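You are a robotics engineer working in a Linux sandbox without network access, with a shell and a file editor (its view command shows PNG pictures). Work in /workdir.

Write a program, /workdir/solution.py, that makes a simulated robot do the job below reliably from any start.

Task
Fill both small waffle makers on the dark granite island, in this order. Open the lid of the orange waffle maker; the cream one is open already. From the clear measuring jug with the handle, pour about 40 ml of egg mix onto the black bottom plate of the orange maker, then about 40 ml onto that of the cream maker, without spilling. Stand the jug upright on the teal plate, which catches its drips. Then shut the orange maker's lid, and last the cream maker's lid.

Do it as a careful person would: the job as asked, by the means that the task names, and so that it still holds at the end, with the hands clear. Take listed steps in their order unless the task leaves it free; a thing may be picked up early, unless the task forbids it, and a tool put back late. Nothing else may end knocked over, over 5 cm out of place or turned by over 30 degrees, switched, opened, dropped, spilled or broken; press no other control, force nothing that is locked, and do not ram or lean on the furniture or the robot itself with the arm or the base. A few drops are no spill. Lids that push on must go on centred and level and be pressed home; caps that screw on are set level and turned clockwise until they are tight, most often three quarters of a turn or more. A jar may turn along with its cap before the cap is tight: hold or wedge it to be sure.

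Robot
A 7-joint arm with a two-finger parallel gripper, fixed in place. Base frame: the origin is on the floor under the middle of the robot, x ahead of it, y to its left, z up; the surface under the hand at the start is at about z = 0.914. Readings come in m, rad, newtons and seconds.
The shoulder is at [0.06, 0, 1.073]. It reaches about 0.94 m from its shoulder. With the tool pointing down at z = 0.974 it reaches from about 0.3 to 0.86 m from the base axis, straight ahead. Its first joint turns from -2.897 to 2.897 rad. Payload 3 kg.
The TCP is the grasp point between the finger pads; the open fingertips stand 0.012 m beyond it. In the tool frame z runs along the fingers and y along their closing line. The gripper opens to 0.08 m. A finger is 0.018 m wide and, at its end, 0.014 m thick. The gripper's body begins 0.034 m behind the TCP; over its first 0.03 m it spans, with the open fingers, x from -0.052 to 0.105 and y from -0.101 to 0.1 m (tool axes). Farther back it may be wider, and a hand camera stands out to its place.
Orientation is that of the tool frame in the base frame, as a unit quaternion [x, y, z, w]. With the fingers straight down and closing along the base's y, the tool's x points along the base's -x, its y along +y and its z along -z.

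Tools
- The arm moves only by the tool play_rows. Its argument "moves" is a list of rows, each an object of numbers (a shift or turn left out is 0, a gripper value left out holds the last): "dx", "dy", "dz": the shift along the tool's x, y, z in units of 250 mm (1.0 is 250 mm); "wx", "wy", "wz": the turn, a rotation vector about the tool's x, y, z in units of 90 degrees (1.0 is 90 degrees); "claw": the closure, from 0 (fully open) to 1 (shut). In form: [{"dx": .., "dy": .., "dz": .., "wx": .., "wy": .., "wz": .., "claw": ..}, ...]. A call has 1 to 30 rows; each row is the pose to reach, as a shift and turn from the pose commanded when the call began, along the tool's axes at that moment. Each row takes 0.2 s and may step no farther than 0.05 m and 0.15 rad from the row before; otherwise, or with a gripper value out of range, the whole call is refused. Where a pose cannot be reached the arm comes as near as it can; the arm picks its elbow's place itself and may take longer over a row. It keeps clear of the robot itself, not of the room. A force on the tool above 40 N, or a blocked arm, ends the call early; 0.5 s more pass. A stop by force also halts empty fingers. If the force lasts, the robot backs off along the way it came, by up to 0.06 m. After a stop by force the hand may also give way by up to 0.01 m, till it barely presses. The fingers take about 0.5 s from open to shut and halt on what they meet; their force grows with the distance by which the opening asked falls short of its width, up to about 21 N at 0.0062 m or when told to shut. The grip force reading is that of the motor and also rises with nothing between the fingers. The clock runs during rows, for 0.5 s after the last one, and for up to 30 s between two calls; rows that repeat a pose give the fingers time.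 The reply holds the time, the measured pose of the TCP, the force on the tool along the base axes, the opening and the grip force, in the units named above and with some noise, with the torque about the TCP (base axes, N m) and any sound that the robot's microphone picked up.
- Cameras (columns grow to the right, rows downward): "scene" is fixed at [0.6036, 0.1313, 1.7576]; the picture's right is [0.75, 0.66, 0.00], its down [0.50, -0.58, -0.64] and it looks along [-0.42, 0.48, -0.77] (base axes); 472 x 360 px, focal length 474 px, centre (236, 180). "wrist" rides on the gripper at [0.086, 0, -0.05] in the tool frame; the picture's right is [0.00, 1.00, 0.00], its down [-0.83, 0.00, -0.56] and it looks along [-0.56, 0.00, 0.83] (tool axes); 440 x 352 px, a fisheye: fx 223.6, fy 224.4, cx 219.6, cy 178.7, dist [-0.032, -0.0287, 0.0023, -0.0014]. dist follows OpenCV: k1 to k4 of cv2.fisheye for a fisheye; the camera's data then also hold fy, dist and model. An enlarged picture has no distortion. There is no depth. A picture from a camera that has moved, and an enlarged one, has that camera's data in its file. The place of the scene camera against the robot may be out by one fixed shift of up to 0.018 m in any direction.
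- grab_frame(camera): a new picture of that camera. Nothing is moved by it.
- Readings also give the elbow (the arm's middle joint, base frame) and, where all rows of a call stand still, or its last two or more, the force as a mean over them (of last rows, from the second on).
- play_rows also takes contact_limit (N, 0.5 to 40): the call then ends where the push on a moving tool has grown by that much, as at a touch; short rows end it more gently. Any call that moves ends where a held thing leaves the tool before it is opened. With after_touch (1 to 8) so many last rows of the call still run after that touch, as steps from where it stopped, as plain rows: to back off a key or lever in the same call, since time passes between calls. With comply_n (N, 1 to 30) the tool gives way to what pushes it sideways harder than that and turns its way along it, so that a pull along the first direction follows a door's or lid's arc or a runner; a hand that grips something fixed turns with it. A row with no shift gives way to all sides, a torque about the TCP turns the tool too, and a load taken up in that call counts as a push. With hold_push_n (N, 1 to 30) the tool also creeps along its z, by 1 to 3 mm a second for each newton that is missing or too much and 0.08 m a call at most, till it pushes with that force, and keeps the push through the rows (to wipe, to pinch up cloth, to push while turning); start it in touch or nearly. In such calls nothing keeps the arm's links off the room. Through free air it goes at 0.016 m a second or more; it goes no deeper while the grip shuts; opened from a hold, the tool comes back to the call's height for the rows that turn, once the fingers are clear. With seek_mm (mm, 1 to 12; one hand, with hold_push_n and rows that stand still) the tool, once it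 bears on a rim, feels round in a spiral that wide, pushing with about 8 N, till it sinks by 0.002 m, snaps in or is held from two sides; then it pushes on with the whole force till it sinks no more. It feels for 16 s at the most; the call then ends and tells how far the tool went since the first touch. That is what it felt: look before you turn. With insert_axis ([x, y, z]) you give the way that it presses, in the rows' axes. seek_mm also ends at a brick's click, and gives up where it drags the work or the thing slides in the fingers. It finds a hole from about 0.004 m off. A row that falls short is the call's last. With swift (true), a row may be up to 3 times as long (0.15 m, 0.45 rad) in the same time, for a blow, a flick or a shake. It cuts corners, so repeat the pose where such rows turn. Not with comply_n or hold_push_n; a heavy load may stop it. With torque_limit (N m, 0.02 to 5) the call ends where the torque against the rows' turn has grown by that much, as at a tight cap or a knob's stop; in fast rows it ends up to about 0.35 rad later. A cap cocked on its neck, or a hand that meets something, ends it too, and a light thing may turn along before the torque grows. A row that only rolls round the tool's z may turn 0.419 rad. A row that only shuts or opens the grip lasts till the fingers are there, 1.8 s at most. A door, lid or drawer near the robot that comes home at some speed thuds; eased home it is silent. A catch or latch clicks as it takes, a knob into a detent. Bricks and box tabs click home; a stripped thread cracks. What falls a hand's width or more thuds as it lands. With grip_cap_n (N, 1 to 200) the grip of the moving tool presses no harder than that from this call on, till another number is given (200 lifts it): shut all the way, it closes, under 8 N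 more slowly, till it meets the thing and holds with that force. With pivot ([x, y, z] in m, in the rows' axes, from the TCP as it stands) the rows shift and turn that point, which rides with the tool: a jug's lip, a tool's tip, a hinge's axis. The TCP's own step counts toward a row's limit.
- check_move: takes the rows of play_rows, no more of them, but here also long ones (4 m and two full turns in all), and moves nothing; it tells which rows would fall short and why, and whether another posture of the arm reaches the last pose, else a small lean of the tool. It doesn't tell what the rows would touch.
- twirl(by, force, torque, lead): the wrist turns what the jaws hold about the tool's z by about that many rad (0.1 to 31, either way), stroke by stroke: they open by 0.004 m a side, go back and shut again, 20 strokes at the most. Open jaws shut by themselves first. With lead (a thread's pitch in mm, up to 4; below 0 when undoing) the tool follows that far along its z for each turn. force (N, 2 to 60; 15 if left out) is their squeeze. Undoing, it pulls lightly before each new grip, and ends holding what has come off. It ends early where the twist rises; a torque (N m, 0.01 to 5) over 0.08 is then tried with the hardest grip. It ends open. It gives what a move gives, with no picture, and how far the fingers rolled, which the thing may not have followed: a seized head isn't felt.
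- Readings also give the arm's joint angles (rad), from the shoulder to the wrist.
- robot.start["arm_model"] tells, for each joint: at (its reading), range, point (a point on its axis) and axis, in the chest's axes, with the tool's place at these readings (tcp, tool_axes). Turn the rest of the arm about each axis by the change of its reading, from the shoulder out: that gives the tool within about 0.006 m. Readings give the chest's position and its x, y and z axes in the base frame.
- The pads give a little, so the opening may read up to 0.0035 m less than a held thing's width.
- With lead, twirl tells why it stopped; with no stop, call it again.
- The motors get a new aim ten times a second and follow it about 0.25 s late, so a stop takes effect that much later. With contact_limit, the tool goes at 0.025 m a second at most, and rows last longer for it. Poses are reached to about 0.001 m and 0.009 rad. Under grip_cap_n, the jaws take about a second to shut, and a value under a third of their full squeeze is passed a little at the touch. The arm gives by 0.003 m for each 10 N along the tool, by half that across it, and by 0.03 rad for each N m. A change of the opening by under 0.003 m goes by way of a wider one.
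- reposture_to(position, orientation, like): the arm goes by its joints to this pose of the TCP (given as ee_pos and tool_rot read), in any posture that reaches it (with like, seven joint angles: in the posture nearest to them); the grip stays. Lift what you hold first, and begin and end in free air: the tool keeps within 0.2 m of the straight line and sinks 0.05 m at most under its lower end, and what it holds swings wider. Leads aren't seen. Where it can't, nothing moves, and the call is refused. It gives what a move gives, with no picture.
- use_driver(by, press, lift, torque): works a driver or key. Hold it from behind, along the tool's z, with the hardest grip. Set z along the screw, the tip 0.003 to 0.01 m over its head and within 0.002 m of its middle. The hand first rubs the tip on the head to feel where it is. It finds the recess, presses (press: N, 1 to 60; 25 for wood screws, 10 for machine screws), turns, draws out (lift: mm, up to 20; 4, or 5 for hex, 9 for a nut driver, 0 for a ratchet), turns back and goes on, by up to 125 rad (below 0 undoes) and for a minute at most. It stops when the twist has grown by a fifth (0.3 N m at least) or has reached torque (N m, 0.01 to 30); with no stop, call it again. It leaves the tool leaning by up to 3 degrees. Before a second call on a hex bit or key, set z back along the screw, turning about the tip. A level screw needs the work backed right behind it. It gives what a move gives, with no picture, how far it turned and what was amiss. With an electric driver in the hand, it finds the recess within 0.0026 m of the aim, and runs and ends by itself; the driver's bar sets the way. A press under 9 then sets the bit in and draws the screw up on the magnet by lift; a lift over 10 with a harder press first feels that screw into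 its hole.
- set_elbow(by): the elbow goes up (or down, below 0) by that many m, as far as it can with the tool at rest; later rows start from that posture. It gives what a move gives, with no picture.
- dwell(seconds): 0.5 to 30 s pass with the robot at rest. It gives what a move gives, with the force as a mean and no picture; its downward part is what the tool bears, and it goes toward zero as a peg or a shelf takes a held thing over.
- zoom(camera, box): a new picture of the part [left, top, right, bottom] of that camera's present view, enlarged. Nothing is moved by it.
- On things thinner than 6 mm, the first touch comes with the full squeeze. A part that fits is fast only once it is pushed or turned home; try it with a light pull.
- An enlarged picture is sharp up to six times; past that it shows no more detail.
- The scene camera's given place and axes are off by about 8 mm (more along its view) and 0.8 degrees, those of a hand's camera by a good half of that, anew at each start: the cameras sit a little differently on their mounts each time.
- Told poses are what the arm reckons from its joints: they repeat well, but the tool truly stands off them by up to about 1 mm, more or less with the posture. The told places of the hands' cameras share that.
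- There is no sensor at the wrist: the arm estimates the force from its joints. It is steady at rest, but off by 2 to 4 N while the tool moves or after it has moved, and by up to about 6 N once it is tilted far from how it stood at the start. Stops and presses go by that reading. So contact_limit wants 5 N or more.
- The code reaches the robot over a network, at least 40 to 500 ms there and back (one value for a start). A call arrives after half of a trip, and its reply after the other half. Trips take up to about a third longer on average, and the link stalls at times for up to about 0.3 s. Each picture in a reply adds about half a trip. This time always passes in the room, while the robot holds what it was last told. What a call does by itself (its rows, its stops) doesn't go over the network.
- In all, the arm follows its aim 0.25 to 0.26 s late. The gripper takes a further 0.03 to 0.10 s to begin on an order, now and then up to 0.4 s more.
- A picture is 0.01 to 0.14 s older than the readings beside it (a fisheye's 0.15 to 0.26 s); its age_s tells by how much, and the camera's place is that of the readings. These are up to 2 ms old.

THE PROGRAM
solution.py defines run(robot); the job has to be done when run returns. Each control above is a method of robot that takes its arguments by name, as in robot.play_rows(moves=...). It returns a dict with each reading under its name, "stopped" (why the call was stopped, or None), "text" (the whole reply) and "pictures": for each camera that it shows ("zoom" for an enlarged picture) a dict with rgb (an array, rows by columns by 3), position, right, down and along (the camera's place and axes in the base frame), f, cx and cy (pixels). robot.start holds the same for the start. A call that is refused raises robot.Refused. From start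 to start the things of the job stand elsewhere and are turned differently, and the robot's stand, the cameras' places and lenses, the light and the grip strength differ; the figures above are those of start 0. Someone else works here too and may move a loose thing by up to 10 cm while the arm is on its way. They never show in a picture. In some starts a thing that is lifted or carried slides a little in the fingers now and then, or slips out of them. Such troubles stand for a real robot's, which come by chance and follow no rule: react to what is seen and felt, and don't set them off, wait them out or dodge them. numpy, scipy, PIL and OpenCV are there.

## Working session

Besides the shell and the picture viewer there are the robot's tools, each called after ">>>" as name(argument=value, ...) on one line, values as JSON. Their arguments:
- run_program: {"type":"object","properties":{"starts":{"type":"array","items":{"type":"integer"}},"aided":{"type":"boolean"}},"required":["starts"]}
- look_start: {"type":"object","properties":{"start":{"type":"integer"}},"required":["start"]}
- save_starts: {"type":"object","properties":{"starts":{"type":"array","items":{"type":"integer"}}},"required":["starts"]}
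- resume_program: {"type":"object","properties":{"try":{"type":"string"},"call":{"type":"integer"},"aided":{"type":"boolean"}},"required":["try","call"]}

Start 0 reads:
time: 0.0
ee_pos: [0.124, 0.3765, 1.3431]
tool_rot: [0.0, 1.0, 0.0, 0.0]
ft_force: [0.0, 0.0, 0.0]
ft_torque: [0.0, 0.0, 0.0]
finger_gap: 0.08
grip_force: 0.1
joint angles: [1.26, -0.461, 0.098, 1.829, 0.044, 1.773, 1.356]
elbow: [0.0322, -0.0621, 1.3929]
chest position: [0.0, 0.0, 1.073]
chest axes: [[1.0, -0.0004, 0.0], [0.0004, 1.0, 0.0], [0.0, 0.0, 1.0]]
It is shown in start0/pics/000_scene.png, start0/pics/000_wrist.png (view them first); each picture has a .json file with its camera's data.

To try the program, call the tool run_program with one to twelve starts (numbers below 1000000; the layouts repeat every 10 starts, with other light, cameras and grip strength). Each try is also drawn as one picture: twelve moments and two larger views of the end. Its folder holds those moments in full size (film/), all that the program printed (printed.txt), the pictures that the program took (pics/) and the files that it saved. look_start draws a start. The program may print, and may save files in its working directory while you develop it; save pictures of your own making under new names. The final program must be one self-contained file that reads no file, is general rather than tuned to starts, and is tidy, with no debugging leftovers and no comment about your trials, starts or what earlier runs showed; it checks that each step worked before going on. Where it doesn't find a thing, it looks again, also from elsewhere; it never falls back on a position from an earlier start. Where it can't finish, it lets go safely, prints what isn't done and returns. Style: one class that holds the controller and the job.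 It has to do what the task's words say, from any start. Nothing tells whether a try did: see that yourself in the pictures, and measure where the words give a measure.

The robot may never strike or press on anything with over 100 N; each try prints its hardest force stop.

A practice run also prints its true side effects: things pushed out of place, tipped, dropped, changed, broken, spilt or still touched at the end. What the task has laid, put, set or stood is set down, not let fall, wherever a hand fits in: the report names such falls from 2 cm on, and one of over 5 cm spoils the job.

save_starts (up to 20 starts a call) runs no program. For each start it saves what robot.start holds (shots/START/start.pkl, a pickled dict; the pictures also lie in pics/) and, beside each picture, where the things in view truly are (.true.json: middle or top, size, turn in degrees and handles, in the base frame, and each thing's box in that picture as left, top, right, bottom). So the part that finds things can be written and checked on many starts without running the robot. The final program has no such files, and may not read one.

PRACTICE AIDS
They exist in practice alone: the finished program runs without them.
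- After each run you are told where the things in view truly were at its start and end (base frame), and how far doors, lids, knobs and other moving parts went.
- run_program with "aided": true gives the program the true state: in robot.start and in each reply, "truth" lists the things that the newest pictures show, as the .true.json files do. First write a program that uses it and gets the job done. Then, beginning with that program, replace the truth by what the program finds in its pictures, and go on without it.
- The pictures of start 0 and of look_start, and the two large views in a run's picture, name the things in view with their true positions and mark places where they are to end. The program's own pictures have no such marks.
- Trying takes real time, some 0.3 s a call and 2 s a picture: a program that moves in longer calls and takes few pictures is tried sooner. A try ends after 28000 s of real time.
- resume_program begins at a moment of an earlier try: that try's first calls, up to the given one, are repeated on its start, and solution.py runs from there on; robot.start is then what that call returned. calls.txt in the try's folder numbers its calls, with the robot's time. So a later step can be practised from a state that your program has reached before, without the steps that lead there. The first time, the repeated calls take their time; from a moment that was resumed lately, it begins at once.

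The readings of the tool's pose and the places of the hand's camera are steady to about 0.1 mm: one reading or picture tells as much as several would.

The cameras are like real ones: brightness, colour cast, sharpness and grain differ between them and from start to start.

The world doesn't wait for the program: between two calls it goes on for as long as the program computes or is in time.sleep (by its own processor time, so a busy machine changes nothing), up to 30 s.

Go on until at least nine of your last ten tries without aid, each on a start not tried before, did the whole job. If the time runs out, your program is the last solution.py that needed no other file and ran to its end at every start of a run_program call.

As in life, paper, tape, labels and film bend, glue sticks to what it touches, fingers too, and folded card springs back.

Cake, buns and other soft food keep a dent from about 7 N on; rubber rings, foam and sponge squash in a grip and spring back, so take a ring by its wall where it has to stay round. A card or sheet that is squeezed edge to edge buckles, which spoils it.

```bash
cd /workdir; ls -laR . | head -50; cat start0/pics/*.json; nproc; free -g; python3 -c "import cv2, scipy, numpy; print(cv2.__version__, scipy.__version__, numpy.__version__)"; python3 --version; pip list 2>/dev/null
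```

```text
.:
total 16
drwxr-xr-x  4 agent agent 4096 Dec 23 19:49 .
drwxr-xr-x 22 root  root  4096 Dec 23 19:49 ..
drwxr-xr-x  2 agent agent 4096 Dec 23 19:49 pics
drwxr-xr-x  3 agent agent 4096 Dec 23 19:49 start0

./pics:
total 8
drwxr-xr-x 2 agent agent 4096 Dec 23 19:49 .
drwxr-xr-x 4 agent agent 4096 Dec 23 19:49 ..

./start0:
total 12
drwxr-xr-x 3 agent agent 4096 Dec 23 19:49 .
drwxr-xr-x 4 agent agent 4096 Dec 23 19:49 ..
drwxr-xr-x 2 agent agent 4096 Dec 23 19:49 pics

./start0/pics:
total 584
drwxr-xr-x 2 agent agent   4096 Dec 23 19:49 .
drwxr-xr-x 3 agent agent   4096 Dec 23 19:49 ..
-rw-r--r-- 1 agent agent    196 Jan  1  1970 000_scene.json
-rw-r--r-- 1 agent agent 317940 Jan  1  1970 000_scene.png
-rw-r--r-- 1 agent agent    273 Jan  1  1970 000_wrist.json
-rw-r--r-- 1 agent agent 260298 Jan  1  1970 000_wrist.png
{"position": [0.6036, 0.1313, 1.7576], "right": [0.7538, 0.6571, 0.0], "down": [0.5046, -0.5789, -0.6405], "along": [-0.4209, 0.4828, -0.768], "f": 474.0, "cx": 236.0, "cy": 180.0, "age_s": 0.037}{"position": [0.0372, 0.3763, 1.3937], "right": [0.0025, 1.0, 0.0008], "down": [0.8269, -0.0025, 0.5624], "along": [0.5624, -0.0008, -0.8269], "f": 223.6, "cx": 219.6, "cy": 178.7, "fy": 224.4, "dist": [-0.032, -0.0287, 0.0023, -0.0014], "model": "fisheye", "age_s": 0.241}2
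               total        used        free      shared  buff/cache   available
Mem:               3           0           3           0           0           3
Swap:              0           0           0
4.12.0 1.16.1 2.3.5
Python 3.13.15
```

View /workdir/start0/pics/000_scene.png

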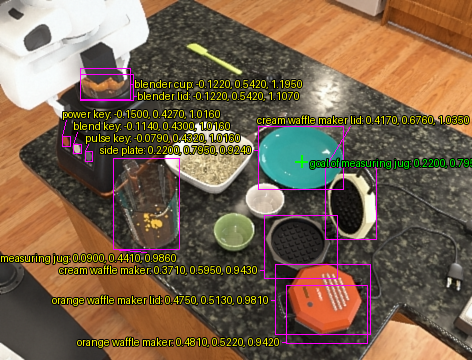

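View /workdir/start0/pics/000_wrist.png

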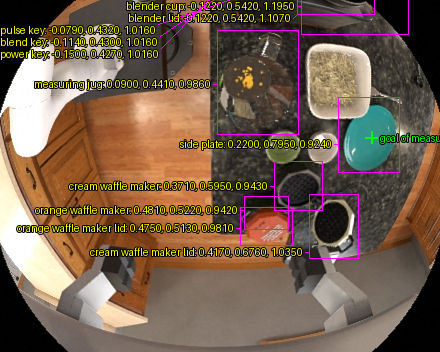

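>>> save_starts(starts=[0,1,2,3,4,5,6,7,8,9,10,11,12,13,14,15,16,17,18,19])

```text
shots/0: start.pkl, pics/000_scene.true.json, pics/000_wrist.true.json
shots/1: start.pkl, pics/000_scene.true.json, pics/000_wrist.true.json
shots/2: start.pkl, pics/000_scene.true.json, pics/000_wrist.true.json
shots/3: start.pkl, pics/000_scene.true.json, pics/000_wrist.true.json
shots/4: start.pkl, pics/000_scene.true.json, pics/000_wrist.true.json
shots/5: start.pkl, pics/000_scene.true.json, pics/000_wrist.true.json
shots/6: start.pkl, pics/000_scene.true.json, pics/000_wrist.true.json
shots/7: start.pkl, pics/000_scene.true.json, pics/000_wrist.true.json
shots/8: start.pkl, pics/000_scene.true.json, pics/000_wrist.true.json
shots/9: start.pkl, pics/000_scene.true.json, pics/000_wrist.true.json
shots/10: start.pkl, pics/000_scene.true.json, pics/000_wrist.true.json
shots/11: start.pkl, pics/000_scene.true.json, pics/000_wrist.true.json
shots/12: start.pkl, pics/000_scene.true.json, pics/000_wrist.true.json
shots/13: start.pkl, pics/000_scene.true.json, pics/000_wrist.true.json
shots/14: start.pkl, pics/000_scene.true.json, pics/000_wrist.true.json
shots/15: start.pkl, pics/000_scene.true.json, pics/000_wrist.true.json
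shots/16: start.pkl, pics/000_scene.true.json, pics/000_wrist.true.json
shots/17: start.pkl, pics/000_scene.true.json, pics/000_wrist.true.json
shots/18: start.pkl, pics/000_scene.true.json, pics/000_wrist.true.json
shots/19: start.pkl, pics/000_scene.true.json, pics/000_wrist.true.json
```

```bash
cd /workdir; ls -R shots/0; cat shots/0/pics/000_scene.true.json; echo; cat shots/0/pics/000_wrist.true.json; python3 -c "
import pickle
d=pickle.load(open('shots/0/start.pkl','rb'))
for k,v in d.items():
    if k=='pictures':
        for c,p in v.items():
            print(c,{a:(b.shape if a=='rgb' else b) for a,b in p.items()})
    else: print(k,':',v)
"
```

```text
shots/0:
pics
start.pkl

shots/0/pics:
000_scene.json
000_scene.png
000_scene.true.json
000_wrist.json
000_wrist.png
000_wrist.true.json
{"time_s": 0.0, "things": [{"name": "orange waffle maker lid", "centre": [0.475, 0.513, 0.981], "handles": [[0.426, 0.446, 0.98]], "moves": "turns", "axis": [-0.81, 0.59, 0.0], "pivot": [0.518, 0.573, 0.966], "now": -0.0, "shut_open": [0.0, 102.0], "box": [275, 264, 370, 334]}, {"name": "measuring jug", "centre": [0.09, 0.441, 0.986], "size": [0.173, 0.12, 0.145], "yaw": 162.0, "tilt": 0, "foot_top_z": [0.914, 1.059], "handles": [[0.014, 0.466, 0.994]], "box": [113, 158, 179, 249]}, {"name": "orange waffle maker", "centre": [0.481, 0.522, 0.942], "size": [0.145, 0.122, 0.057], "yaw": -126.0, "tilt": 0, "foot_top_z": [0.914, 0.971], "box": [286, 285, 367, 343]}, {"name": "cream waffle maker", "centre": [0.371, 0.595, 0.943], "size": [0.145, 0.122, 0.057], "yaw": -120.0, "tilt": 0, "foot_top_z": [0.914, 0.971], "box": [264, 215, 337, 278]}, {"name": "side plate", "centre": [0.22, 0.795, 0.924], "size": [0.2, 0.197, 0.02], "yaw": 180.0, "tilt": 0, "foot_top_z": [0.914, 0.934], "box":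 [258, 126, 343, 189]}, {"name": "cream waffle maker lid", "centre": [0.417, 0.676, 1.035], "handles": [[0.425, 0.689, 1.116]], "moves": "turns", "axis": [-0.87, 0.5, 0.0], "pivot": [0.402, 0.649, 0.966], "now": 102.0, "shut_open": [0.0, 102.0], "box": [325, 167, 376, 239]}, {"name": "blender cup", "centre": [-0.122, 0.542, 1.195], "size": [0.097, 0.097, 0.175], "yaw": -176.0, "tilt": 180, "foot_top_z": [1.108, 1.283], "box": [80, 68, 130, 99]}, {"name": "blender lid", "centre": [-0.122, 0.542, 1.107], "size": [0.107, 0.107, 0.038], "yaw": -176.0, "tilt": 180, "foot_top_z": [1.088, 1.126], "box": [80, 74, 133, 100]}, {"name": "pulse key", "centre": [-0.079, 0.432, 1.016], "handles": [[-0.078, 0.43, 1.017]], "moves": "slides", "axis": [-0.06, 0.91, -0.4], "now": -0.0, "shut_open": [0.0, 0.002], "box": [85, 151, 92, 161]}, {"name": "blend key", "centre": [-0.114, 0.43, 1.016], "handles": [[-0.114, 0.427, 1.017]], "moves": "slides", "axis": [-0.06, 0.91, -0.4], "now": -0.0, "shut_open": [0.0, 0.002], "box": [73, 144, 81, 153]}, {"name": "power key", "centre": [-0.15, 0.427, 1.016], "handles": [[-0.15, 0.425, 1.017]], "moves": "slides", "axis": [-0.06, 0.91, -0.4], "now": -0.0, "shut_open": [0.0, 0.002], "box": [62, 136, 70, 146]}]}
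{"time_s": 0.0, "things": [{"name": "orange waffle maker lid", "centre": [0.475, 0.513, 0.981], "handles": [[0.426, 0.446, 0.98]], "moves": "turns", "axis": [-0.81, 0.59, 0.0], "pivot": [0.518, 0.573, 0.966], "now": -0.0, "shut_open": [0.0, 102.0], "box": [240, 207, 292, 245]}, {"name": "measuring jug", "centre": [0.09, 0.441, 0.986], "size": [0.173, 0.12, 0.145], "yaw": 162.0, "tilt": 0, "foot_top_z": [0.914, 1.059], "handles": [[0.014, 0.466, 0.994]], "box": [217, 30, 298, 134]}, {"name": "orange waffle maker", "centre": [0.481, 0.522, 0.942], "size": [0.145, 0.122, 0.057], "yaw": -126.0, "tilt": 0, "foot_top_z": [0.914, 0.971], "box": [244, 196, 288, 229]}, {"name": "cream waffle maker", "centre": [0.371, 0.595, 0.943], "size": [0.145, 0.122, 0.057], "yaw": -120.0, "tilt": 0, "foot_top_z": [0.914, 0.971], "box": [274, 161, 322, 210]}, {"name": "side plate", "centre": [0.22, 0.795, 0.924], "size": [0.2, 0.197, 0.02], "yaw": 180.0, "tilt": 0, "foot_top_z": [0.914, 0.934], "box": [338, 97, 399, 172]}, {"name": "cream waffle maker lid", "centre": [0.417, 0.676, 1.035], "handles": [[0.425, 0.689, 1.116]], "moves": "turns", "axis": [-0.87, 0.5, 0.0], "pivot": [0.402, 0.649, 0.966], "now": 102.0, "shut_open": [0.0, 102.0], "box": [309, 194, 358, 258]}, {"name": "blender cup", "centre": [-0.122, 0.542, 1.195], "size": [0.097, 0.097, 0.175], "yaw": -176.0, "tilt": 180, "foot_top_z": [1.108, 1.283], "box": [301, -42, 408, 34]}, {"name": "blender lid", "centre": [-0.122, 0.542, 1.107], "size": [0.107, 0.107, 0.038], "yaw": -176.0, "tilt": 180, "foot_top_z": [1.088, 1.126], "box": [297, -43, 374, 14]}, {"name": "pulse key", "centre": [-0.079, 0.432, 1.016], "handles": [[-0.078, 0.43, 1.017]], "moves": "slides", "axis": [-0.06, 0.91, -0.4], "now": -0.0, "shut_open": [0.0, 0.002],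 "box": [246, -17, 257, -6]}, {"name": "blend key", "centre": [-0.114, 0.43, 1.016], "handles": [[-0.114, 0.427, 1.017]], "moves": "slides", "axis": [-0.06, 0.91, -0.4], "now": -0.0, "shut_open": [0.0, 0.002], "box": [245, -32, 254, -22]}, {"name": "power key", "centre": [-0.15, 0.427, 1.016], "handles": [[-0.15, 0.425, 1.017]], "moves": "slides", "axis": [-0.06, 0.91, -0.4], "now": -0.0, "shut_open": [0.0, 0.002], "box": [243, -45, 252, -36]}]}stopped : None
text : time: 0.0
ee_pos: [0.124, 0.3765, 1.3431]
tool_rot: [0.0, 1.0, 0.0, 0.0]
ft_force: [0.0, 0.0, 0.0]
ft_torque: [0.0, 0.0, 0.0]
finger_gap: 0.08
grip_force: 0.1
joint angles: [1.26, -0.461, 0.098, 1.829, 0.044, 1.773, 1.356]
elbow: [0.0322, -0.0621, 1.3929]
chest position: [0.0, 0.0, 1.073]
chest axes: [[1.0, -0.0004, 0.0], [0.0004, 1.0, 0.0], [0.0, 0.0, 1.0]]
time : 0.0
ee_pos : [0.124, 0.3765, 1.3431]
tool_rot : [0.0, 1.0, 0.0, 0.0]
ft_force : [0.0, 0.0, 0.0]
ft_torque : [0.0, 0.0, 0.0]
finger_gap : 0.08
grip_force : 0.1
joint angles : [1.26, -0.461, 0.098, 1.829, 0.044, 1.773, 1.356]
elbow : [0.0322, -0.0621, 1.3929]
chest position : [0.0, 0.0, 1.073]
chest axes : [[1.0, -0.0004, 0.0], [0.0004, 1.0, 0.0], [0.0, 0.0, 1.0]]
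scene {'position': array([0.6036, 0.1313, 1.7576]), 'right': array([0.7538, 0.6571, 0.    ]), 'down': array([ 0.5046, -0.5789, -0.6405]), 'along': array([-0.4209,  0.4828, -0.768 ]), 'f': 474.0, 'cx': 236.0, 'cy': 180.0, 'age_s': 0.037, 'rgb': (360, 472, 3)}
wrist {'position': array([0.0372, 0.3763, 1.3937]), 'right': array([2.5e-03, 1.0e+00, 8.0e-04]), 'down': array([ 0.8269, -0.0025,  0.5624]), 'along': array([ 5.624e-01, -8.000e-04, -8.269e-01]), 'f': 223.6, 'cx': 219.6, 'cy': 178.7, 'fy': 224.4, 'dist': array([-0.032 , -0.0287,  0.0023, -0.0014]), 'model': 'fisheye', 'age_s': 0.241, 'rgb': (352, 440, 3)}
arm_model : {'at': [1.25978, -0.46147, 0.09721, 1.82841, 0.04381, 1.77273, 1.3556], 'range': [[-2.86234, 2.86234], [-1.72788, 1.72788], [-2.86234, 2.86234], [0.10472, 3.03687], [-2.86234, 2.86234], [-0.57596, 3.12414], [-3.64774, 2.07694]], 'point': [[0.06, 0.0, 0.0], [0.06, 0.0, 0.0], [0.0169, -0.134, 0.2829], [0.0318, -0.0615, 0.3195], [0.105, 0.2907, 0.4772], [0.105, 0.2907, 0.4772], [0.1238, 0.3766, 0.3702]], 'axis': [[0.0, 0.0, 1.0], [-0.952, 0.306, 0.0], [-0.1363, -0.4239, 0.8954], [-0.9741, 0.2218, -0.0432], [0.2091, 0.9571, 0.2004], [-0.9769, 0.2135, -0.0004], [0.0003, -0.0002, -1.0]], 'slides': [False, False, False, False, False, False, False], 'tcp': [0.1239, 0.3766, 0.2702], 'tool_axes': [[-1.0, -0.0001, -0.0003], [-0.0001, 1.0, -0.0002], [0.0003, -0.0002, -1.0]]}
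```

```bash
cd /workdir; mkdir -p tmp; cat > tmp/mont.py <<'E'
import pickle,numpy as np,cv2,json
for cam in ['scene','wrist']:
    ims=[]
    for s in range(12):
        d=pickle.load(open(f'shots/{s}/start.pkl','rb'))
        im=d['pictures'][cam]['rgb'][:,:,::-1].copy()
        cv2.putText(im,str(s),(5,20),0,0.7,(0,255,255),2)
        ims.append(im)
    h=max(i.shape[0] for i in ims);w=max(i.shape[1] for i in ims)
    ims=[cv2.copyMakeBorder(i,0,h-i.shape[0],0,w-i.shape[1],0) for i in ims]
    cv2.imwrite(f'tmp/m_{cam}.png',np.vstack([np.hstack(ims[i:i+4]) for i in range(0,12,4)]))
for s in range(20):
    d=pickle.load(open(f'shots/{s}/start.pkl','rb'))
    t=json.load(open(f'shots/{s}/pics/000_scene.true.json'))
    p=d['pictures']['scene']
    print(s,d['ee_pos'],d['tool_rot'],d['chest position'],p['position'],p['along'],p['f'],p['rgb'].shape, d['pictures']['wrist']['f'])
    for th in t['things']:
        if 'key' in th['name'] or 'blender lid' in th['name']: continue
        print('    ',th['name'],th['centre'],th.get('yaw'),th.get('size'),th.get('handles'),th.get('pivot'),th.get('now'))
E
python3 tmp/mont.py
```

```text
0 [0.124, 0.3765, 1.3431] [0.0, 1.0, 0.0, 0.0] [0.0, 0.0, 1.073] [0.6036 0.1313 1.7576] [-0.4209  0.4828 -0.768 ] 474.0 (360, 472, 3) 223.6
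     orange waffle maker lid [0.475, 0.513, 0.981] None None [[0.426, 0.446, 0.98]] [0.518, 0.573, 0.966] -0.0
     measuring jug [0.09, 0.441, 0.986] 162.0 [0.173, 0.12, 0.145] [[0.014, 0.466, 0.994]] None None
     orange waffle maker [0.481, 0.522, 0.942] -126.0 [0.145, 0.122, 0.057] None None None
     cream waffle maker [0.371, 0.595, 0.943] -120.0 [0.145, 0.122, 0.057] None None None
     side plate [0.22, 0.795, 0.924] 180.0 [0.2, 0.197, 0.02] None None None
     cream waffle maker lid [0.417, 0.676, 1.035] None None [[0.425, 0.689, 1.116]] [0.402, 0.649, 0.966] 102.0
     blender cup [-0.122, 0.542, 1.195] -176.0 [0.097, 0.097, 0.175] None None None
1 [0.4297, 0.0201, 1.3092] [0.0, 1.0, -0.001, 0.0] [-0.0001, -0.0, 1.0729] [ 0.6459 -0.3757  1.7514] [-0.085   0.664  -0.7429] 490.5 (360, 472, 3) 223.6
     orange waffle maker lid [0.698, 0.027, 0.981] None None [[0.617, 0.014, 0.98]] [0.771, 0.039, 0.966] -0.0
     measuring jug [0.393, 0.244, 0.986] 135.0 [0.173, 0.12, 0.145] [[0.336, 0.301, 0.994]] None None
     orange waffle maker [0.71, 0.029, 0.942] -171.0 [0.145, 0.122, 0.057] None None None
     cream waffle maker [0.683, 0.159, 0.943] -165.0 [0.145, 0.122, 0.057] None None None
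     side plate [0.769, 0.436, 0.924] 50.0 [0.2, 0.197, 0.02] None None None
     cream waffle maker lid [0.773, 0.183, 1.035] None None [[0.788, 0.187, 1.116]] [0.743, 0.175, 0.966] 102.0
     green pinch bowl [0.548, 0.195, 0.935] 135.0 [0.081, 0.079, 0.043] None None None
2 [-0.0291, 0.484, 1.2286] [-0.001, 1.0, 0.001, 0.0] [-0.0001, -0.0001, 1.0731] [0.5496 0.027  1.7508] [-0.3925  0.5606 -0.7291] 453.2 (360, 472, 3) 223.6
     orange waffle maker lid [0.424, 0.463, 0.981] None None [[0.376, 0.397, 0.98]] [0.468, 0.523, 0.966] -0.0
     measuring jug [0.055, 0.4, 0.986] 180.0 [0.173, 0.12, 0.145] [[-0.025, 0.4, 0.994]] None None
     orange waffle maker [0.431, 0.472, 0.942] -126.0 [0.145, 0.122, 0.057] None None None
     cream waffle maker [0.32, 0.545, 0.943] -120.0 [0.145, 0.122, 0.057] None None None
     side plate [0.195, 0.84, 0.924] 96.0 [0.2, 0.197, 0.02] None None None
     cream waffle maker lid [0.367, 0.626, 1.035] None None [[0.375, 0.639, 1.116]] [0.352, 0.599, 0.966] 102.0
     blender cup [-0.172, 0.492, 1.195] -176.0 [0.097, 0.097, 0.175] None None None
     blender base [-0.175, 0.471, 1.02] -176.0 [0.186, 0.229, 0.212] None None None
     square white bowl [0.03, 0.585, 0.945] -172.0 [0.165, 0.165, 0.061] None None None
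     green pinch bowl [0.2, 0.475, 0.935] -180.0 [0.081, 0.079, 0.043] None None None
     white pinch bowl [0.197, 0.578, 0.935] 180.0 [0.081, 0.079, 0.043] None None None
     fork [0.04, 0.758, 0.925] -92.0 [0.195, 0.025, 0.022] [[0.041, 0.785, 0.921]] None None
3 [0.3639, 0.4036, 1.3536] [0.001, 1.0, 0.0, 0.0] [0.0, 0.0001, 1.0732] [-0.2554  0.6933  1.8269] [ 0.6127 -0.1399 -0.7779] 445.8 (360, 472, 3) 223.6
     orange waffle maker lid [0.424, 0.513, 0.981] None None [[0.376, 0.447, 0.98]] [0.468, 0.573, 0.966] -0.0
     measuring jug [0.055, 0.45, 0.986] 180.0 [0.173, 0.12, 0.145] [[-0.025, 0.45, 0.994]] None None
     orange waffle maker [0.431, 0.522, 0.942] -126.0 [0.145, 0.122, 0.057] None None None
     cream waffle maker [0.32, 0.595, 0.943] -120.0 [0.145, 0.122, 0.057] None None None
     side plate [0.215, 0.858, 0.924] -178.0 [0.2, 0.197, 0.02] None None None
     cream waffle maker lid [0.367, 0.676, 1.035] None None [[0.375, 0.689, 1.116]] [0.352, 0.649, 0.966] 102.0
4 [0.2453, 0.3679, 1.3459] [0.0, 1.0, 0.0, -0.001] [0.0001, -0.0, 1.073] [ 0.9347 -0.1679  1.8629] [-0.5698  0.5125 -0.6424] 494.5 (360, 472, 3) 223.6
     orange waffle maker lid [0.474, 0.413, 0.981] None None [[0.426, 0.346, 0.98]] [0.518, 0.473, 0.966] -0.0
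     measuring jug [0.081, 0.334, 0.986] 179.0 [0.173, 0.12, 0.145] [[0.0, 0.335, 0.994]] None None
     orange waffle maker [0.481, 0.422, 0.942] -126.0 [0.145, 0.122, 0.057] None None None
     cream waffle maker [0.37, 0.495, 0.943] -120.0 [0.145, 0.122, 0.057] None None None
     side plate [0.22, 0.695, 0.924] 180.0 [0.2, 0.197, 0.02] None None None
     cream waffle maker lid [0.417, 0.576, 1.035] None None [[0.425, 0.589, 1.116]] [0.402, 0.549, 0.966] 102.0
     blender cup [-0.122, 0.442, 1.195] -176.0 [0.097, 0.097, 0.175] None None None
     green pinch bowl [0.25, 0.425, 0.935] -180.0 [0.081, 0.079, 0.043] None None None
     white pinch bowl [0.247, 0.528, 0.935] 180.0 [0.081, 0.079, 0.043] None None None
5 [0.4296, 0.225, 1.3337] [0.001, 1.0, -0.001, -0.001] [0.0001, 0.0001, 1.073] [-0.4339  0.4948  2.0713] [ 0.6148 -0.0411 -0.7876] 494.5 (360, 472, 3) 223.6
     orange waffle maker lid [0.474, 0.413, 0.981] None None [[0.426, 0.347, 0.98]] [0.518, 0.473, 0.966] -0.0
     measuring jug [0.09, 0.327, 0.986] 165.0 [0.173, 0.12, 0.145] [[0.012, 0.347, 0.994]] None None
     orange waffle maker [0.481, 0.422, 0.942] -126.0 [0.145, 0.122, 0.057] None None None
     cream waffle maker [0.37, 0.495, 0.943] -120.0 [0.145, 0.122, 0.057] None None None
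     side plate [0.22, 0.695, 0.924] -180.0 [0.2, 0.197, 0.02] None None None
     cream waffle maker lid [0.417, 0.576, 1.035] None None [[0.425, 0.589, 1.116]] [0.402, 0.549, 0.966] 102.0
6 [-0.1106, 0.3954, 1.228] [0.0, 1.0, 0.0, 0.0] [0.0, 0.0002, 1.073] [0.5722 0.0618 1.6886] [-0.4561  0.5492 -0.7002] 467.3 (360, 472, 3) 223.6
     orange waffle maker lid [0.425, 0.513, 0.981] None None [[0.376, 0.447, 0.98]] [0.468, 0.573, 0.966] -0.0
     measuring jug [0.03, 0.433, 0.986] -98.0 [0.173, 0.12, 0.145] [[0.02, 0.354, 0.994]] None None
     orange waffle maker [0.431, 0.522, 0.942] -126.0 [0.145, 0.122, 0.057] None None None
     cream waffle maker [0.321, 0.595, 0.943] -120.0 [0.145, 0.122, 0.057] None None None
     side plate [0.17, 0.795, 0.924] 180.0 [0.2, 0.197, 0.02] None None None
     cream waffle maker lid [0.367, 0.676, 1.035] None None [[0.375, 0.689, 1.116]] [0.352, 0.649, 0.966] 102.0
     blender cup [-0.172, 0.542, 1.195] -176.0 [0.097, 0.097, 0.175] None None None
     blender base [-0.175, 0.521, 1.02] -176.0 [0.186, 0.229, 0.212] None None None
     square white bowl [0.03, 0.635, 0.945] -172.0 [0.165, 0.165, 0.061] None None None
     green pinch bowl [0.2, 0.525, 0.935] -180.0 [0.081, 0.079, 0.043] None None None
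7 [0.3847, -0.0956, 1.2692] [0.0, 1.0, 0.001, 0.0] [0.0001, 0.0001, 1.0732] [0.187  0.5815 1.8263] [ 0.4259 -0.4436 -0.7885] 413.7 (360, 472, 3) 223.6
     orange waffle maker lid [0.627, 0.027, 0.981] None None [[0.547, 0.014, 0.98]] [0.701, 0.039, 0.966] -0.0
     measuring jug [0.322, 0.244, 0.986] 135.0 [0.173, 0.12, 0.145] [[0.265, 0.301, 0.994]] None None
     orange waffle maker [0.639, 0.029, 0.942] -171.0 [0.145, 0.122, 0.057] None None None
     cream waffle maker [0.612, 0.159, 0.943] -165.0 [0.145, 0.122, 0.057] None None None
     side plate [0.724, 0.46, 0.924] 132.0 [0.2, 0.197, 0.02] None None None
     cream waffle maker lid [0.702, 0.183, 1.035] None None [[0.717, 0.187, 1.116]] [0.672, 0.175, 0.966] 102.0
8 [0.0583, 0.4139, 1.3471] [0.001, 1.0, 0.0, 0.0] [-0.0001, 0.0, 1.0731] [ 0.5859 -0.2679  1.9416] [-0.3182  0.6451 -0.6947] 494.5 (360, 472, 3) 223.6
     orange waffle maker lid [0.425, 0.463, 0.981] None None [[0.376, 0.397, 0.98]] [0.468, 0.523, 0.966] -0.0
     measuring jug [0.055, 0.38, 0.986] -5.0 [0.173, 0.12, 0.145] [[0.135, 0.373, 0.994]] None None
     orange waffle maker [0.431, 0.472, 0.942] -126.0 [0.145, 0.122, 0.057] None None None
     cream waffle maker [0.321, 0.545, 0.943] -120.0 [0.145, 0.122, 0.057] None None None
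     side plate [0.17, 0.745, 0.924] 180.0 [0.2, 0.197, 0.02] None None None
     cream waffle maker lid [0.367, 0.626, 1.035] None None [[0.375, 0.639, 1.116]] [0.352, 0.599, 0.966] 102.0
     blender cup [-0.172, 0.492, 1.195] -176.0 [0.097, 0.097, 0.175] None None None
     blender base [-0.175, 0.471, 1.02] -176.0 [0.186, 0.229, 0.212] None None None
     green pinch bowl [0.2, 0.475, 0.935] -180.0 [0.081, 0.079, 0.043] None None None
     square white bowl [0.03, 0.585, 0.945] -172.0 [0.165, 0.165, 0.061] None None None
9 [0.3992, 0.3805, 1.3365] [0.0, 1.0, -0.001, 0.0] [-0.0002, 0.0001, 1.073] [ 0.423  -0.1174  1.6869] [-0.1908  0.7021 -0.686 ] 483.7 (360, 472, 3) 223.6
     orange waffle maker lid [0.474, 0.413, 0.981] None None [[0.426, 0.347, 0.98]] [0.518, 0.473, 0.966] -0.0
     measuring jug [0.097, 0.361, 0.986] 0.0 [0.173, 0.12, 0.145] [[0.177, 0.361, 0.994]] None None
     orange waffle maker [0.481, 0.422, 0.942] -126.0 [0.145, 0.122, 0.057] None None None
     cream waffle maker [0.37, 0.495, 0.943] -120.0 [0.145, 0.122, 0.057] None None None
     side plate [0.22, 0.695, 0.924] -180.0 [0.2, 0.197, 0.02] None None None
     cream waffle maker lid [0.417, 0.576, 1.035] None None [[0.425, 0.589, 1.116]] [0.402, 0.549, 0.966] 102.0
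     green pinch bowl [0.25, 0.425, 0.935] -180.0 [0.081, 0.079, 0.043] None None None
10 [-0.0243, 0.4843, 1.3012] [0.001, 1.0, -0.001, 0.0] [0.0001, -0.0, 1.073] [0.6398 0.1866 1.7707] [-0.4635  0.4152 -0.7828] 474.3 (360, 472, 3) 223.6
     orange waffle maker lid [0.475, 0.513, 0.981] None None [[0.426, 0.446, 0.98]] [0.518, 0.573, 0.966] -0.0
     measuring jug [0.09, 0.441, 0.986] 162.0 [0.173, 0.12, 0.145] [[0.014, 0.466, 0.994]] None None
     orange waffle maker [0.481, 0.522, 0.942] -126.0 [0.145, 0.122, 0.057] None None None
     cream waffle maker [0.371, 0.595, 0.943] -120.0 [0.145, 0.122, 0.057] None None None
     side plate [0.22, 0.795, 0.924] 180.0 [0.2, 0.197, 0.02] None None None
     cream waffle maker lid [0.417, 0.676, 1.035] None None [[0.425, 0.689, 1.116]] [0.402, 0.649, 0.966] 102.0
     blender cup [-0.122, 0.542, 1.195] -176.0 [0.097, 0.097, 0.175] None None None
     blender base [-0.125, 0.521, 1.02] -176.0 [0.186, 0.229, 0.212] None None None
     square white bowl [0.08, 0.635, 0.945] -172.0 [0.165, 0.165, 0.061] None None None
11 [0.5073, -0.0268, 1.258] [0.0, 1.0, 0.0, 0.0] [-0.0001, 0.0001, 1.0729] [ 0.6379 -0.7559  1.8447] [-0.0396  0.7886 -0.6136] 494.5 (360, 472, 3) 223.6
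     orange waffle maker lid [0.698, 0.027, 0.981] None None [[0.617, 0.014, 0.98]] [0.771, 0.039, 0.966] -0.0
     measuring jug [0.393, 0.244, 0.986] 135.0 [0.173, 0.12, 0.145] [[0.336, 0.301, 0.994]] None None
     orange waffle maker [0.71, 0.029, 0.942] -171.0 [0.145, 0.122, 0.057] None None None
     cream waffle maker [0.683, 0.159, 0.943] -165.0 [0.145, 0.122, 0.057] None None None
     side plate [0.769, 0.436, 0.924] 50.0 [0.2, 0.197, 0.02] None None None
     cream waffle maker lid [0.773, 0.183, 1.035] None None [[0.788, 0.187, 1.116]] [0.743, 0.175, 0.966] 102.0
     green pinch bowl [0.548, 0.195, 0.935] 135.0 [0.081, 0.079, 0.043] None None None
12 [0.341, 0.3792, 1.3503] [0.0, 1.0, 0.0, 0.0] [0.0, -0.0001, 1.0731] [-0.3482  0.6101  1.7723] [ 0.6975 -0.083  -0.7117] 440.5 (360, 472, 3) 223.6
     orange waffle maker lid [0.424, 0.463, 0.981] None None [[0.376, 0.397, 0.98]] [0.468, 0.523, 0.966] -0.0
     measuring jug [0.055, 0.4, 0.986] 180.0 [0.173, 0.12, 0.145] [[-0.025, 0.4, 0.994]] None None
     orange waffle maker [0.431, 0.472, 0.942] -126.0 [0.145, 0.122, 0.057] None None None
     cream waffle maker [0.32, 0.545, 0.943] -120.0 [0.145, 0.122, 0.057] None None None
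     side plate [0.195, 0.84, 0.924] 96.0 [0.2, 0.197, 0.02] None None None
     cream waffle maker lid [0.367, 0.626, 1.035] None None [[0.375, 0.639, 1.116]] [0.352, 0.599, 0.966] 102.0
13 [-0.0205, 0.4848, 1.2819] [-0.001, 1.0, 0.0, 0.001] [-0.0001, 0.0001, 1.0731] [0.6933 0.2291 1.7726] [-0.533   0.3629 -0.7643] 494.5 (360, 472, 3) 223.6
     orange waffle maker lid [0.425, 0.513, 0.981] None None [[0.376, 0.447, 0.98]] [0.468, 0.573, 0.966] -0.0
     measuring jug [0.056, 0.45, 0.986] 180.0 [0.173, 0.12, 0.145] [[-0.025, 0.45, 0.994]] None None
     orange waffle maker [0.431, 0.522, 0.942] -126.0 [0.145, 0.122, 0.057] None None None
     cream waffle maker [0.321, 0.595, 0.943] -120.0 [0.145, 0.122, 0.057] None None None
     side plate [0.215, 0.858, 0.924] -178.0 [0.2, 0.197, 0.02] None None None
     cream waffle maker lid [0.367, 0.676, 1.035] None None [[0.375, 0.689, 1.116]] [0.352, 0.649, 0.966] 102.0
     blender cup [-0.172, 0.542, 1.195] -176.0 [0.097, 0.097, 0.175] None None None
     blender base [-0.175, 0.521, 1.02] -176.0 [0.186, 0.229, 0.212] None None None
     square white bowl [0.03, 0.635, 0.945] -172.0 [0.165, 0.165, 0.061] None None None
     green pinch bowl [0.2, 0.525, 0.935] -180.0 [0.081, 0.079, 0.043] None None None
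     white pinch bowl [0.197, 0.628, 0.935] 180.0 [0.081, 0.079, 0.043] None None None
14 [0.4325, 0.1447, 1.3488] [0.0, 1.0, 0.001, 0.003] [0.0001, 0.0001, 1.0732] [ 0.6726 -0.1282  1.5742] [-0.4821  0.6722 -0.5619] 494.5 (360, 472, 3) 223.6
     orange waffle maker lid [0.474, 0.413, 0.981] None None [[0.426, 0.347, 0.98]] [0.518, 0.473, 0.966] -0.0
     measuring jug [0.08, 0.334, 0.986] 179.0 [0.173, 0.12, 0.145] [[0.0, 0.335, 0.994]] None None
     orange waffle maker [0.481, 0.422, 0.942] -126.0 [0.145, 0.122, 0.057] None None None
     cream waffle maker [0.37, 0.495, 0.943] -120.0 [0.145, 0.122, 0.057] None None None
     side plate [0.22, 0.695, 0.924] -180.0 [0.2, 0.197, 0.02] None None None
     cream waffle maker lid [0.417, 0.576, 1.035] None None [[0.425, 0.589, 1.116]] [0.402, 0.549, 0.966] 102.0
15 [0.4011, 0.0871, 1.2634] [0.0, 1.0, 0.0, 0.001] [-0.0, 0.0, 1.073] [-0.2257  0.5641  1.7976] [ 0.6273 -0.1508 -0.7641] 423.6 (360, 472, 3) 223.6
     orange waffle maker lid [0.474, 0.413, 0.981] None None [[0.426, 0.347, 0.98]] [0.518, 0.473, 0.966] -0.0
     measuring jug [0.09, 0.327, 0.986] 165.0 [0.173, 0.12, 0.145] [[0.012, 0.347, 0.994]] None None
     orange waffle maker [0.481, 0.422, 0.942] -126.0 [0.145, 0.122, 0.057] None None None
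     cream waffle maker [0.37, 0.495, 0.943] -120.0 [0.145, 0.122, 0.057] None None None
     side plate [0.22, 0.695, 0.924] -180.0 [0.2, 0.197, 0.02] None None None
     cream waffle maker lid [0.417, 0.576, 1.035] None None [[0.425, 0.589, 1.116]] [0.402, 0.549, 0.966] 102.0
16 [-0.0581, 0.5281, 1.2864] [0.0, 1.0, 0.0, 0.0] [-0.0001, -0.0, 1.0729] [0.4121 0.0357 1.7489] [-0.2458  0.6065 -0.7561] 450.6 (360, 472, 3) 223.6
     orange waffle maker lid [0.424, 0.513, 0.981] None None [[0.376, 0.447, 0.98]] [0.468, 0.573, 0.966] -0.0
     measuring jug [0.03, 0.434, 0.986] -98.0 [0.173, 0.12, 0.145] [[0.019, 0.354, 0.994]] None None
     orange waffle maker [0.431, 0.522, 0.942] -126.0 [0.145, 0.122, 0.057] None None None
     cream waffle maker [0.32, 0.595, 0.943] -120.0 [0.145, 0.122, 0.057] None None None
     side plate [0.17, 0.795, 0.924] -180.0 [0.2, 0.197, 0.02] None None None
     cream waffle maker lid [0.367, 0.676, 1.035] None None [[0.375, 0.689, 1.116]] [0.352, 0.649, 0.966] 102.0
     blender cup [-0.172, 0.542, 1.195] -176.0 [0.097, 0.097, 0.175] None None None
     blender base [-0.175, 0.521, 1.02] -176.0 [0.186, 0.229, 0.212] None None None
     square white bowl [0.03, 0.635, 0.945] -172.0 [0.165, 0.165, 0.061] None None None
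     green pinch bowl [0.2, 0.525, 0.935] -180.0 [0.081, 0.079, 0.043] None None None
     white pinch bowl [0.197, 0.628, 0.935] 180.0 [0.081, 0.079, 0.043] None None None
17 [0.2507, 0.2916, 1.3016] [-0.002, 1.0, 0.001, 0.002] [-0.0, 0.0, 1.0729] [ 0.4963 -0.3874  1.7471] [ 0.0052  0.6846 -0.7289] 464.2 (360, 472, 3) 223.6
     orange waffle maker lid [0.627, 0.027, 0.981] None None [[0.547, 0.014, 0.98]] [0.701, 0.039, 0.966] -0.0
     measuring jug [0.322, 0.244, 0.986] 135.0 [0.173, 0.12, 0.145] [[0.265, 0.301, 0.994]] None None
     orange waffle maker [0.639, 0.029, 0.942] -171.0 [0.145, 0.122, 0.057] None None None
     cream waffle maker [0.612, 0.159, 0.943] -165.0 [0.145, 0.122, 0.057] None None None
     side plate [0.724, 0.46, 0.924] 132.0 [0.2, 0.197, 0.02] None None None
     cream waffle maker lid [0.702, 0.183, 1.035] None None [[0.717, 0.187, 1.116]] [0.672, 0.175, 0.966] 102.0
     blender cup [0.226, 0.47, 1.195] 139.0 [0.097, 0.097, 0.175] None None None
     blender base [0.209, 0.456, 1.02] 139.0 [0.186, 0.229, 0.212] None None None
     square white bowl [0.435, 0.392, 0.945] 143.0 [0.165, 0.165, 0.061] None None None
     green pinch bowl [0.477, 0.195, 0.935] 135.0 [0.081, 0.079, 0.043] None None None
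18 [0.2054, 0.4395, 1.3417] [0.0, 1.0, 0.0, 0.0] [0.0, -0.0, 1.0732] [0.6234 0.0565 1.7055] [-0.484   0.5116 -0.7099] 479.4 (360, 472, 3) 223.6
     orange waffle maker lid [0.424, 0.463, 0.981] None None [[0.376, 0.397, 0.98]] [0.468, 0.523, 0.966] -0.0
     measuring jug [0.055, 0.38, 0.986] -5.0 [0.173, 0.12, 0.145] [[0.135, 0.373, 0.994]] None None
     orange waffle maker [0.431, 0.472, 0.942] -126.0 [0.145, 0.122, 0.057] None None None
     cream waffle maker [0.32, 0.545, 0.943] -120.0 [0.145, 0.122, 0.057] None None None
     side plate [0.17, 0.745, 0.924] -180.0 [0.2, 0.197, 0.02] None None None
     cream waffle maker lid [0.367, 0.626, 1.035] None None [[0.375, 0.639, 1.116]] [0.352, 0.599, 0.966] 102.0
     blender cup [-0.172, 0.492, 1.195] -176.0 [0.097, 0.097, 0.175] None None None
     green pinch bowl [0.2, 0.475, 0.935] -180.0 [0.081, 0.079, 0.043] None None None
     white pinch bowl [0.197, 0.578, 0.935] 180.0 [0.081, 0.079, 0.043] None None None
19 [0.3217, 0.3361, 1.2743] [0.0, 1.0, 0.0, 0.0] [-0.0, 0.0, 1.073] [ 0.6057 -0.0269  1.7022] [-0.4058  0.5779 -0.7081] 477.8 (360, 472, 3) 223.6
     orange waffle maker lid [0.474, 0.413, 0.981] None None [[0.426, 0.347, 0.98]] [0.518, 0.473, 0.966] -0.0
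     measuring jug [0.097, 0.361, 0.986] 0.0 [0.173, 0.12, 0.145] [[0.177, 0.361, 0.994]] None None
     orange waffle maker [0.481, 0.422, 0.942] -126.0 [0.145, 0.122, 0.057] None None None
     cream waffle maker [0.37, 0.495, 0.943] -120.0 [0.145, 0.122, 0.057] None None None
     side plate [0.22, 0.695, 0.924] -180.0 [0.2, 0.197, 0.02] None None None
     cream waffle maker lid [0.417, 0.576, 1.035] None None [[0.425, 0.589, 1.116]] [0.402, 0.549, 0.966] 102.0
     green pinch bowl [0.25, 0.425, 0.935] -180.0 [0.081, 0.079, 0.043] None None None
     white pinch bowl [0.247, 0.528, 0.935] 180.0 [0.081, 0.079, 0.043] None None None
```

View /workdir/tmp/m_scene.png

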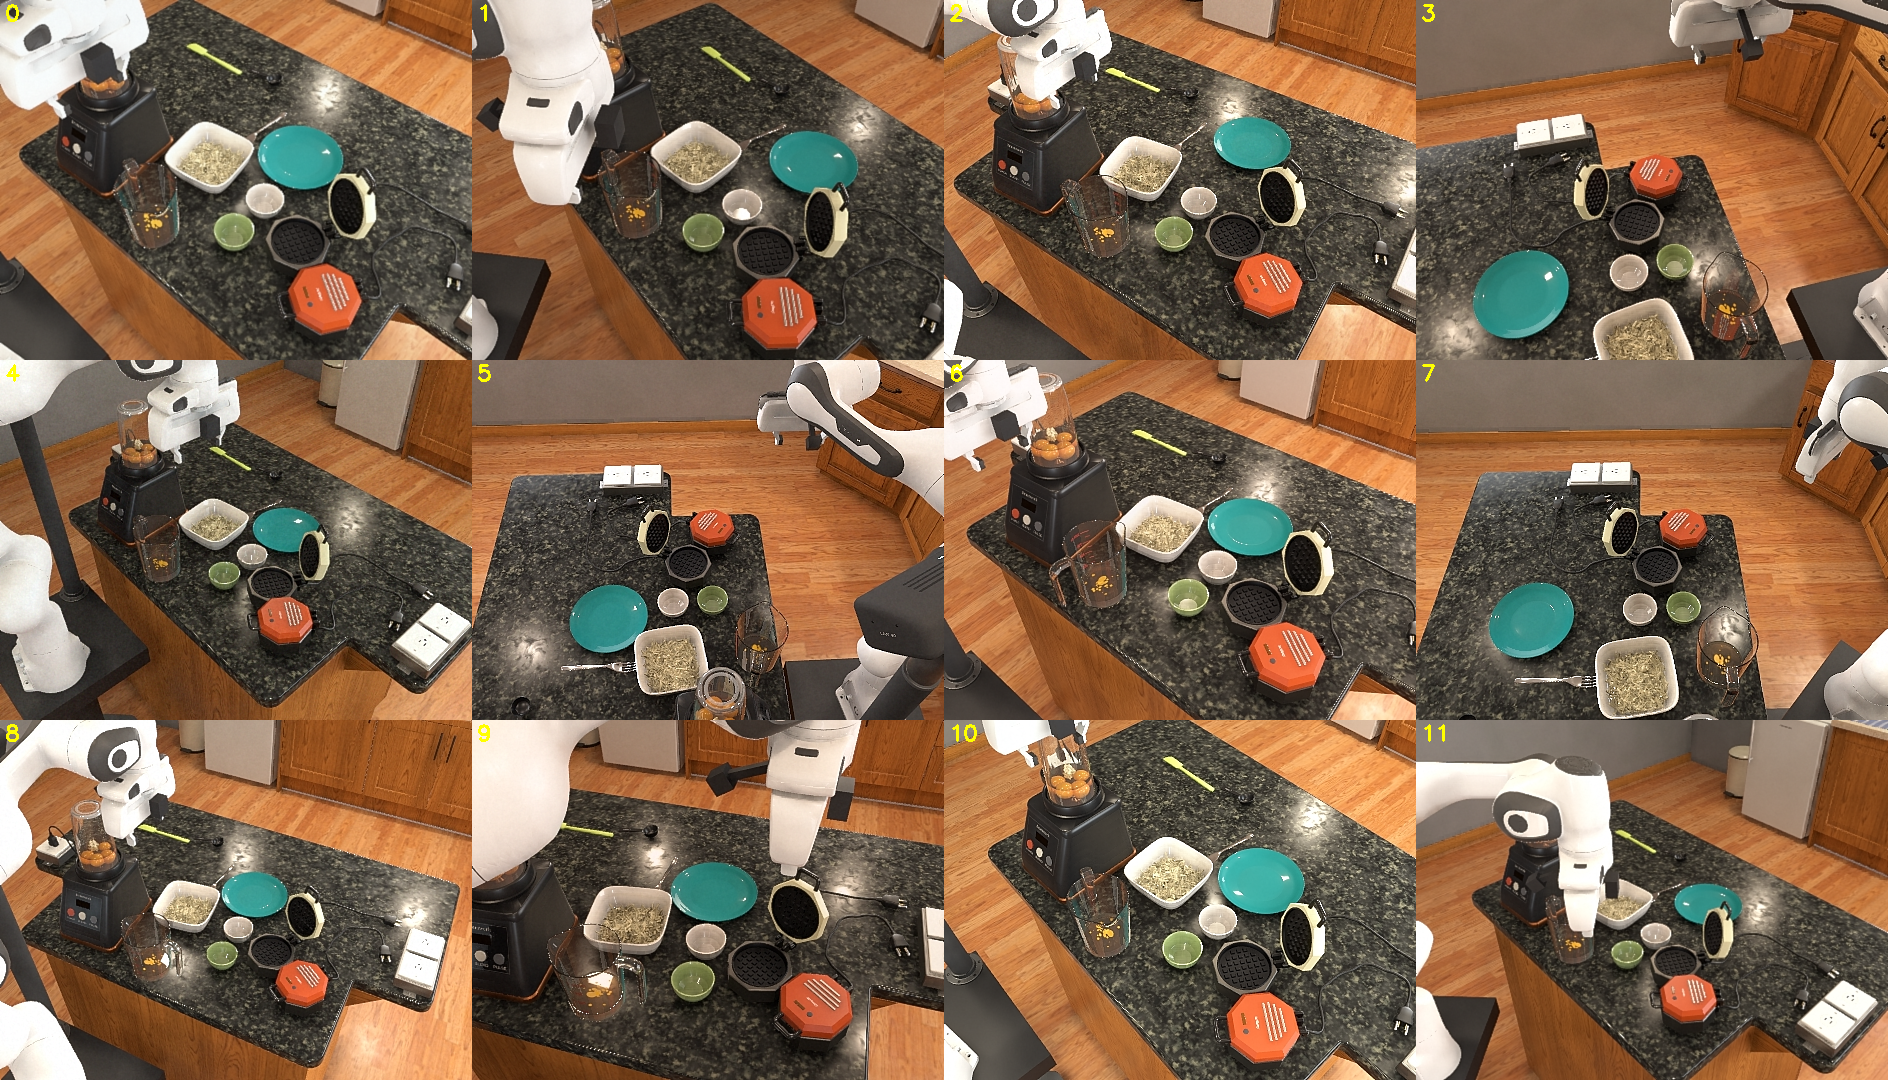

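View /workdir/tmp/m_wrist.png

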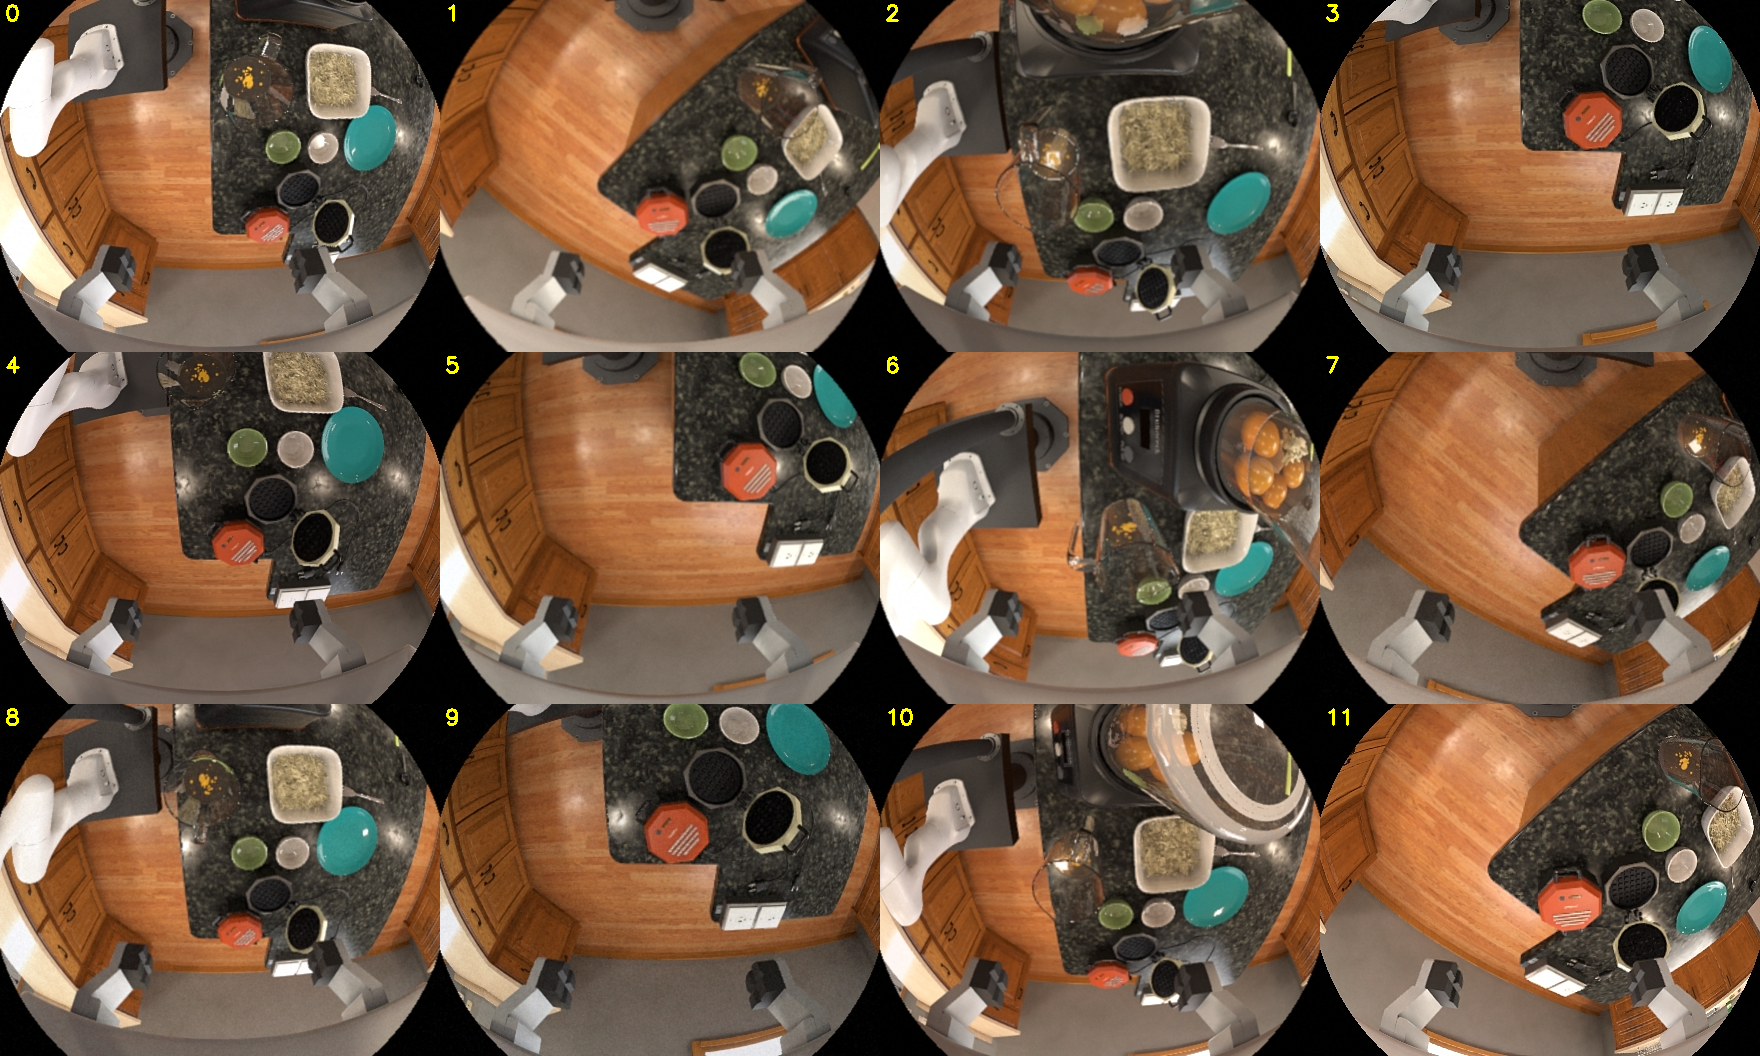

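```bash
cd /workdir; cat > solution.py <<'E'
import numpy as np
def run(robot):
    t = robot.start.get('truth')
    print(type(t), t)
    print(robot.start.keys())
    for box in ([100,140,200,260],[250,150,400,350],[265,255,385,350],[310,160,400,245]):
        r = robot.zoom(camera='scene', box=box)
        print(r['text'])
        print({k:(v.shape if k=='rgb' else v) for k,v in r['pictures']['zoom'].items()})
    r = robot.zoom(camera='wrist', box=[205,20,310,135])
    print(r['text'])
    print({k:(v.shape if k=='rgb' else v) for k,v in r['pictures']['zoom'].items()})
    r = robot.play_rows(moves=[{'dx':0.04}])
    print(r['text']); print(r.keys()); print(r['pictures'].keys())
    r = robot.check_move(moves=[{'dx':-1.0},{'dx':-3.0}])
    print(r)
    r = robot.dwell(seconds=1)
    print(r['text'])
    r = robot.grab_frame(camera='wrist')
    print(r['text']); print(r.keys())
    print([a for a in dir(robot) if not a.startswith('_')])
E
```

```text
(no output)
```

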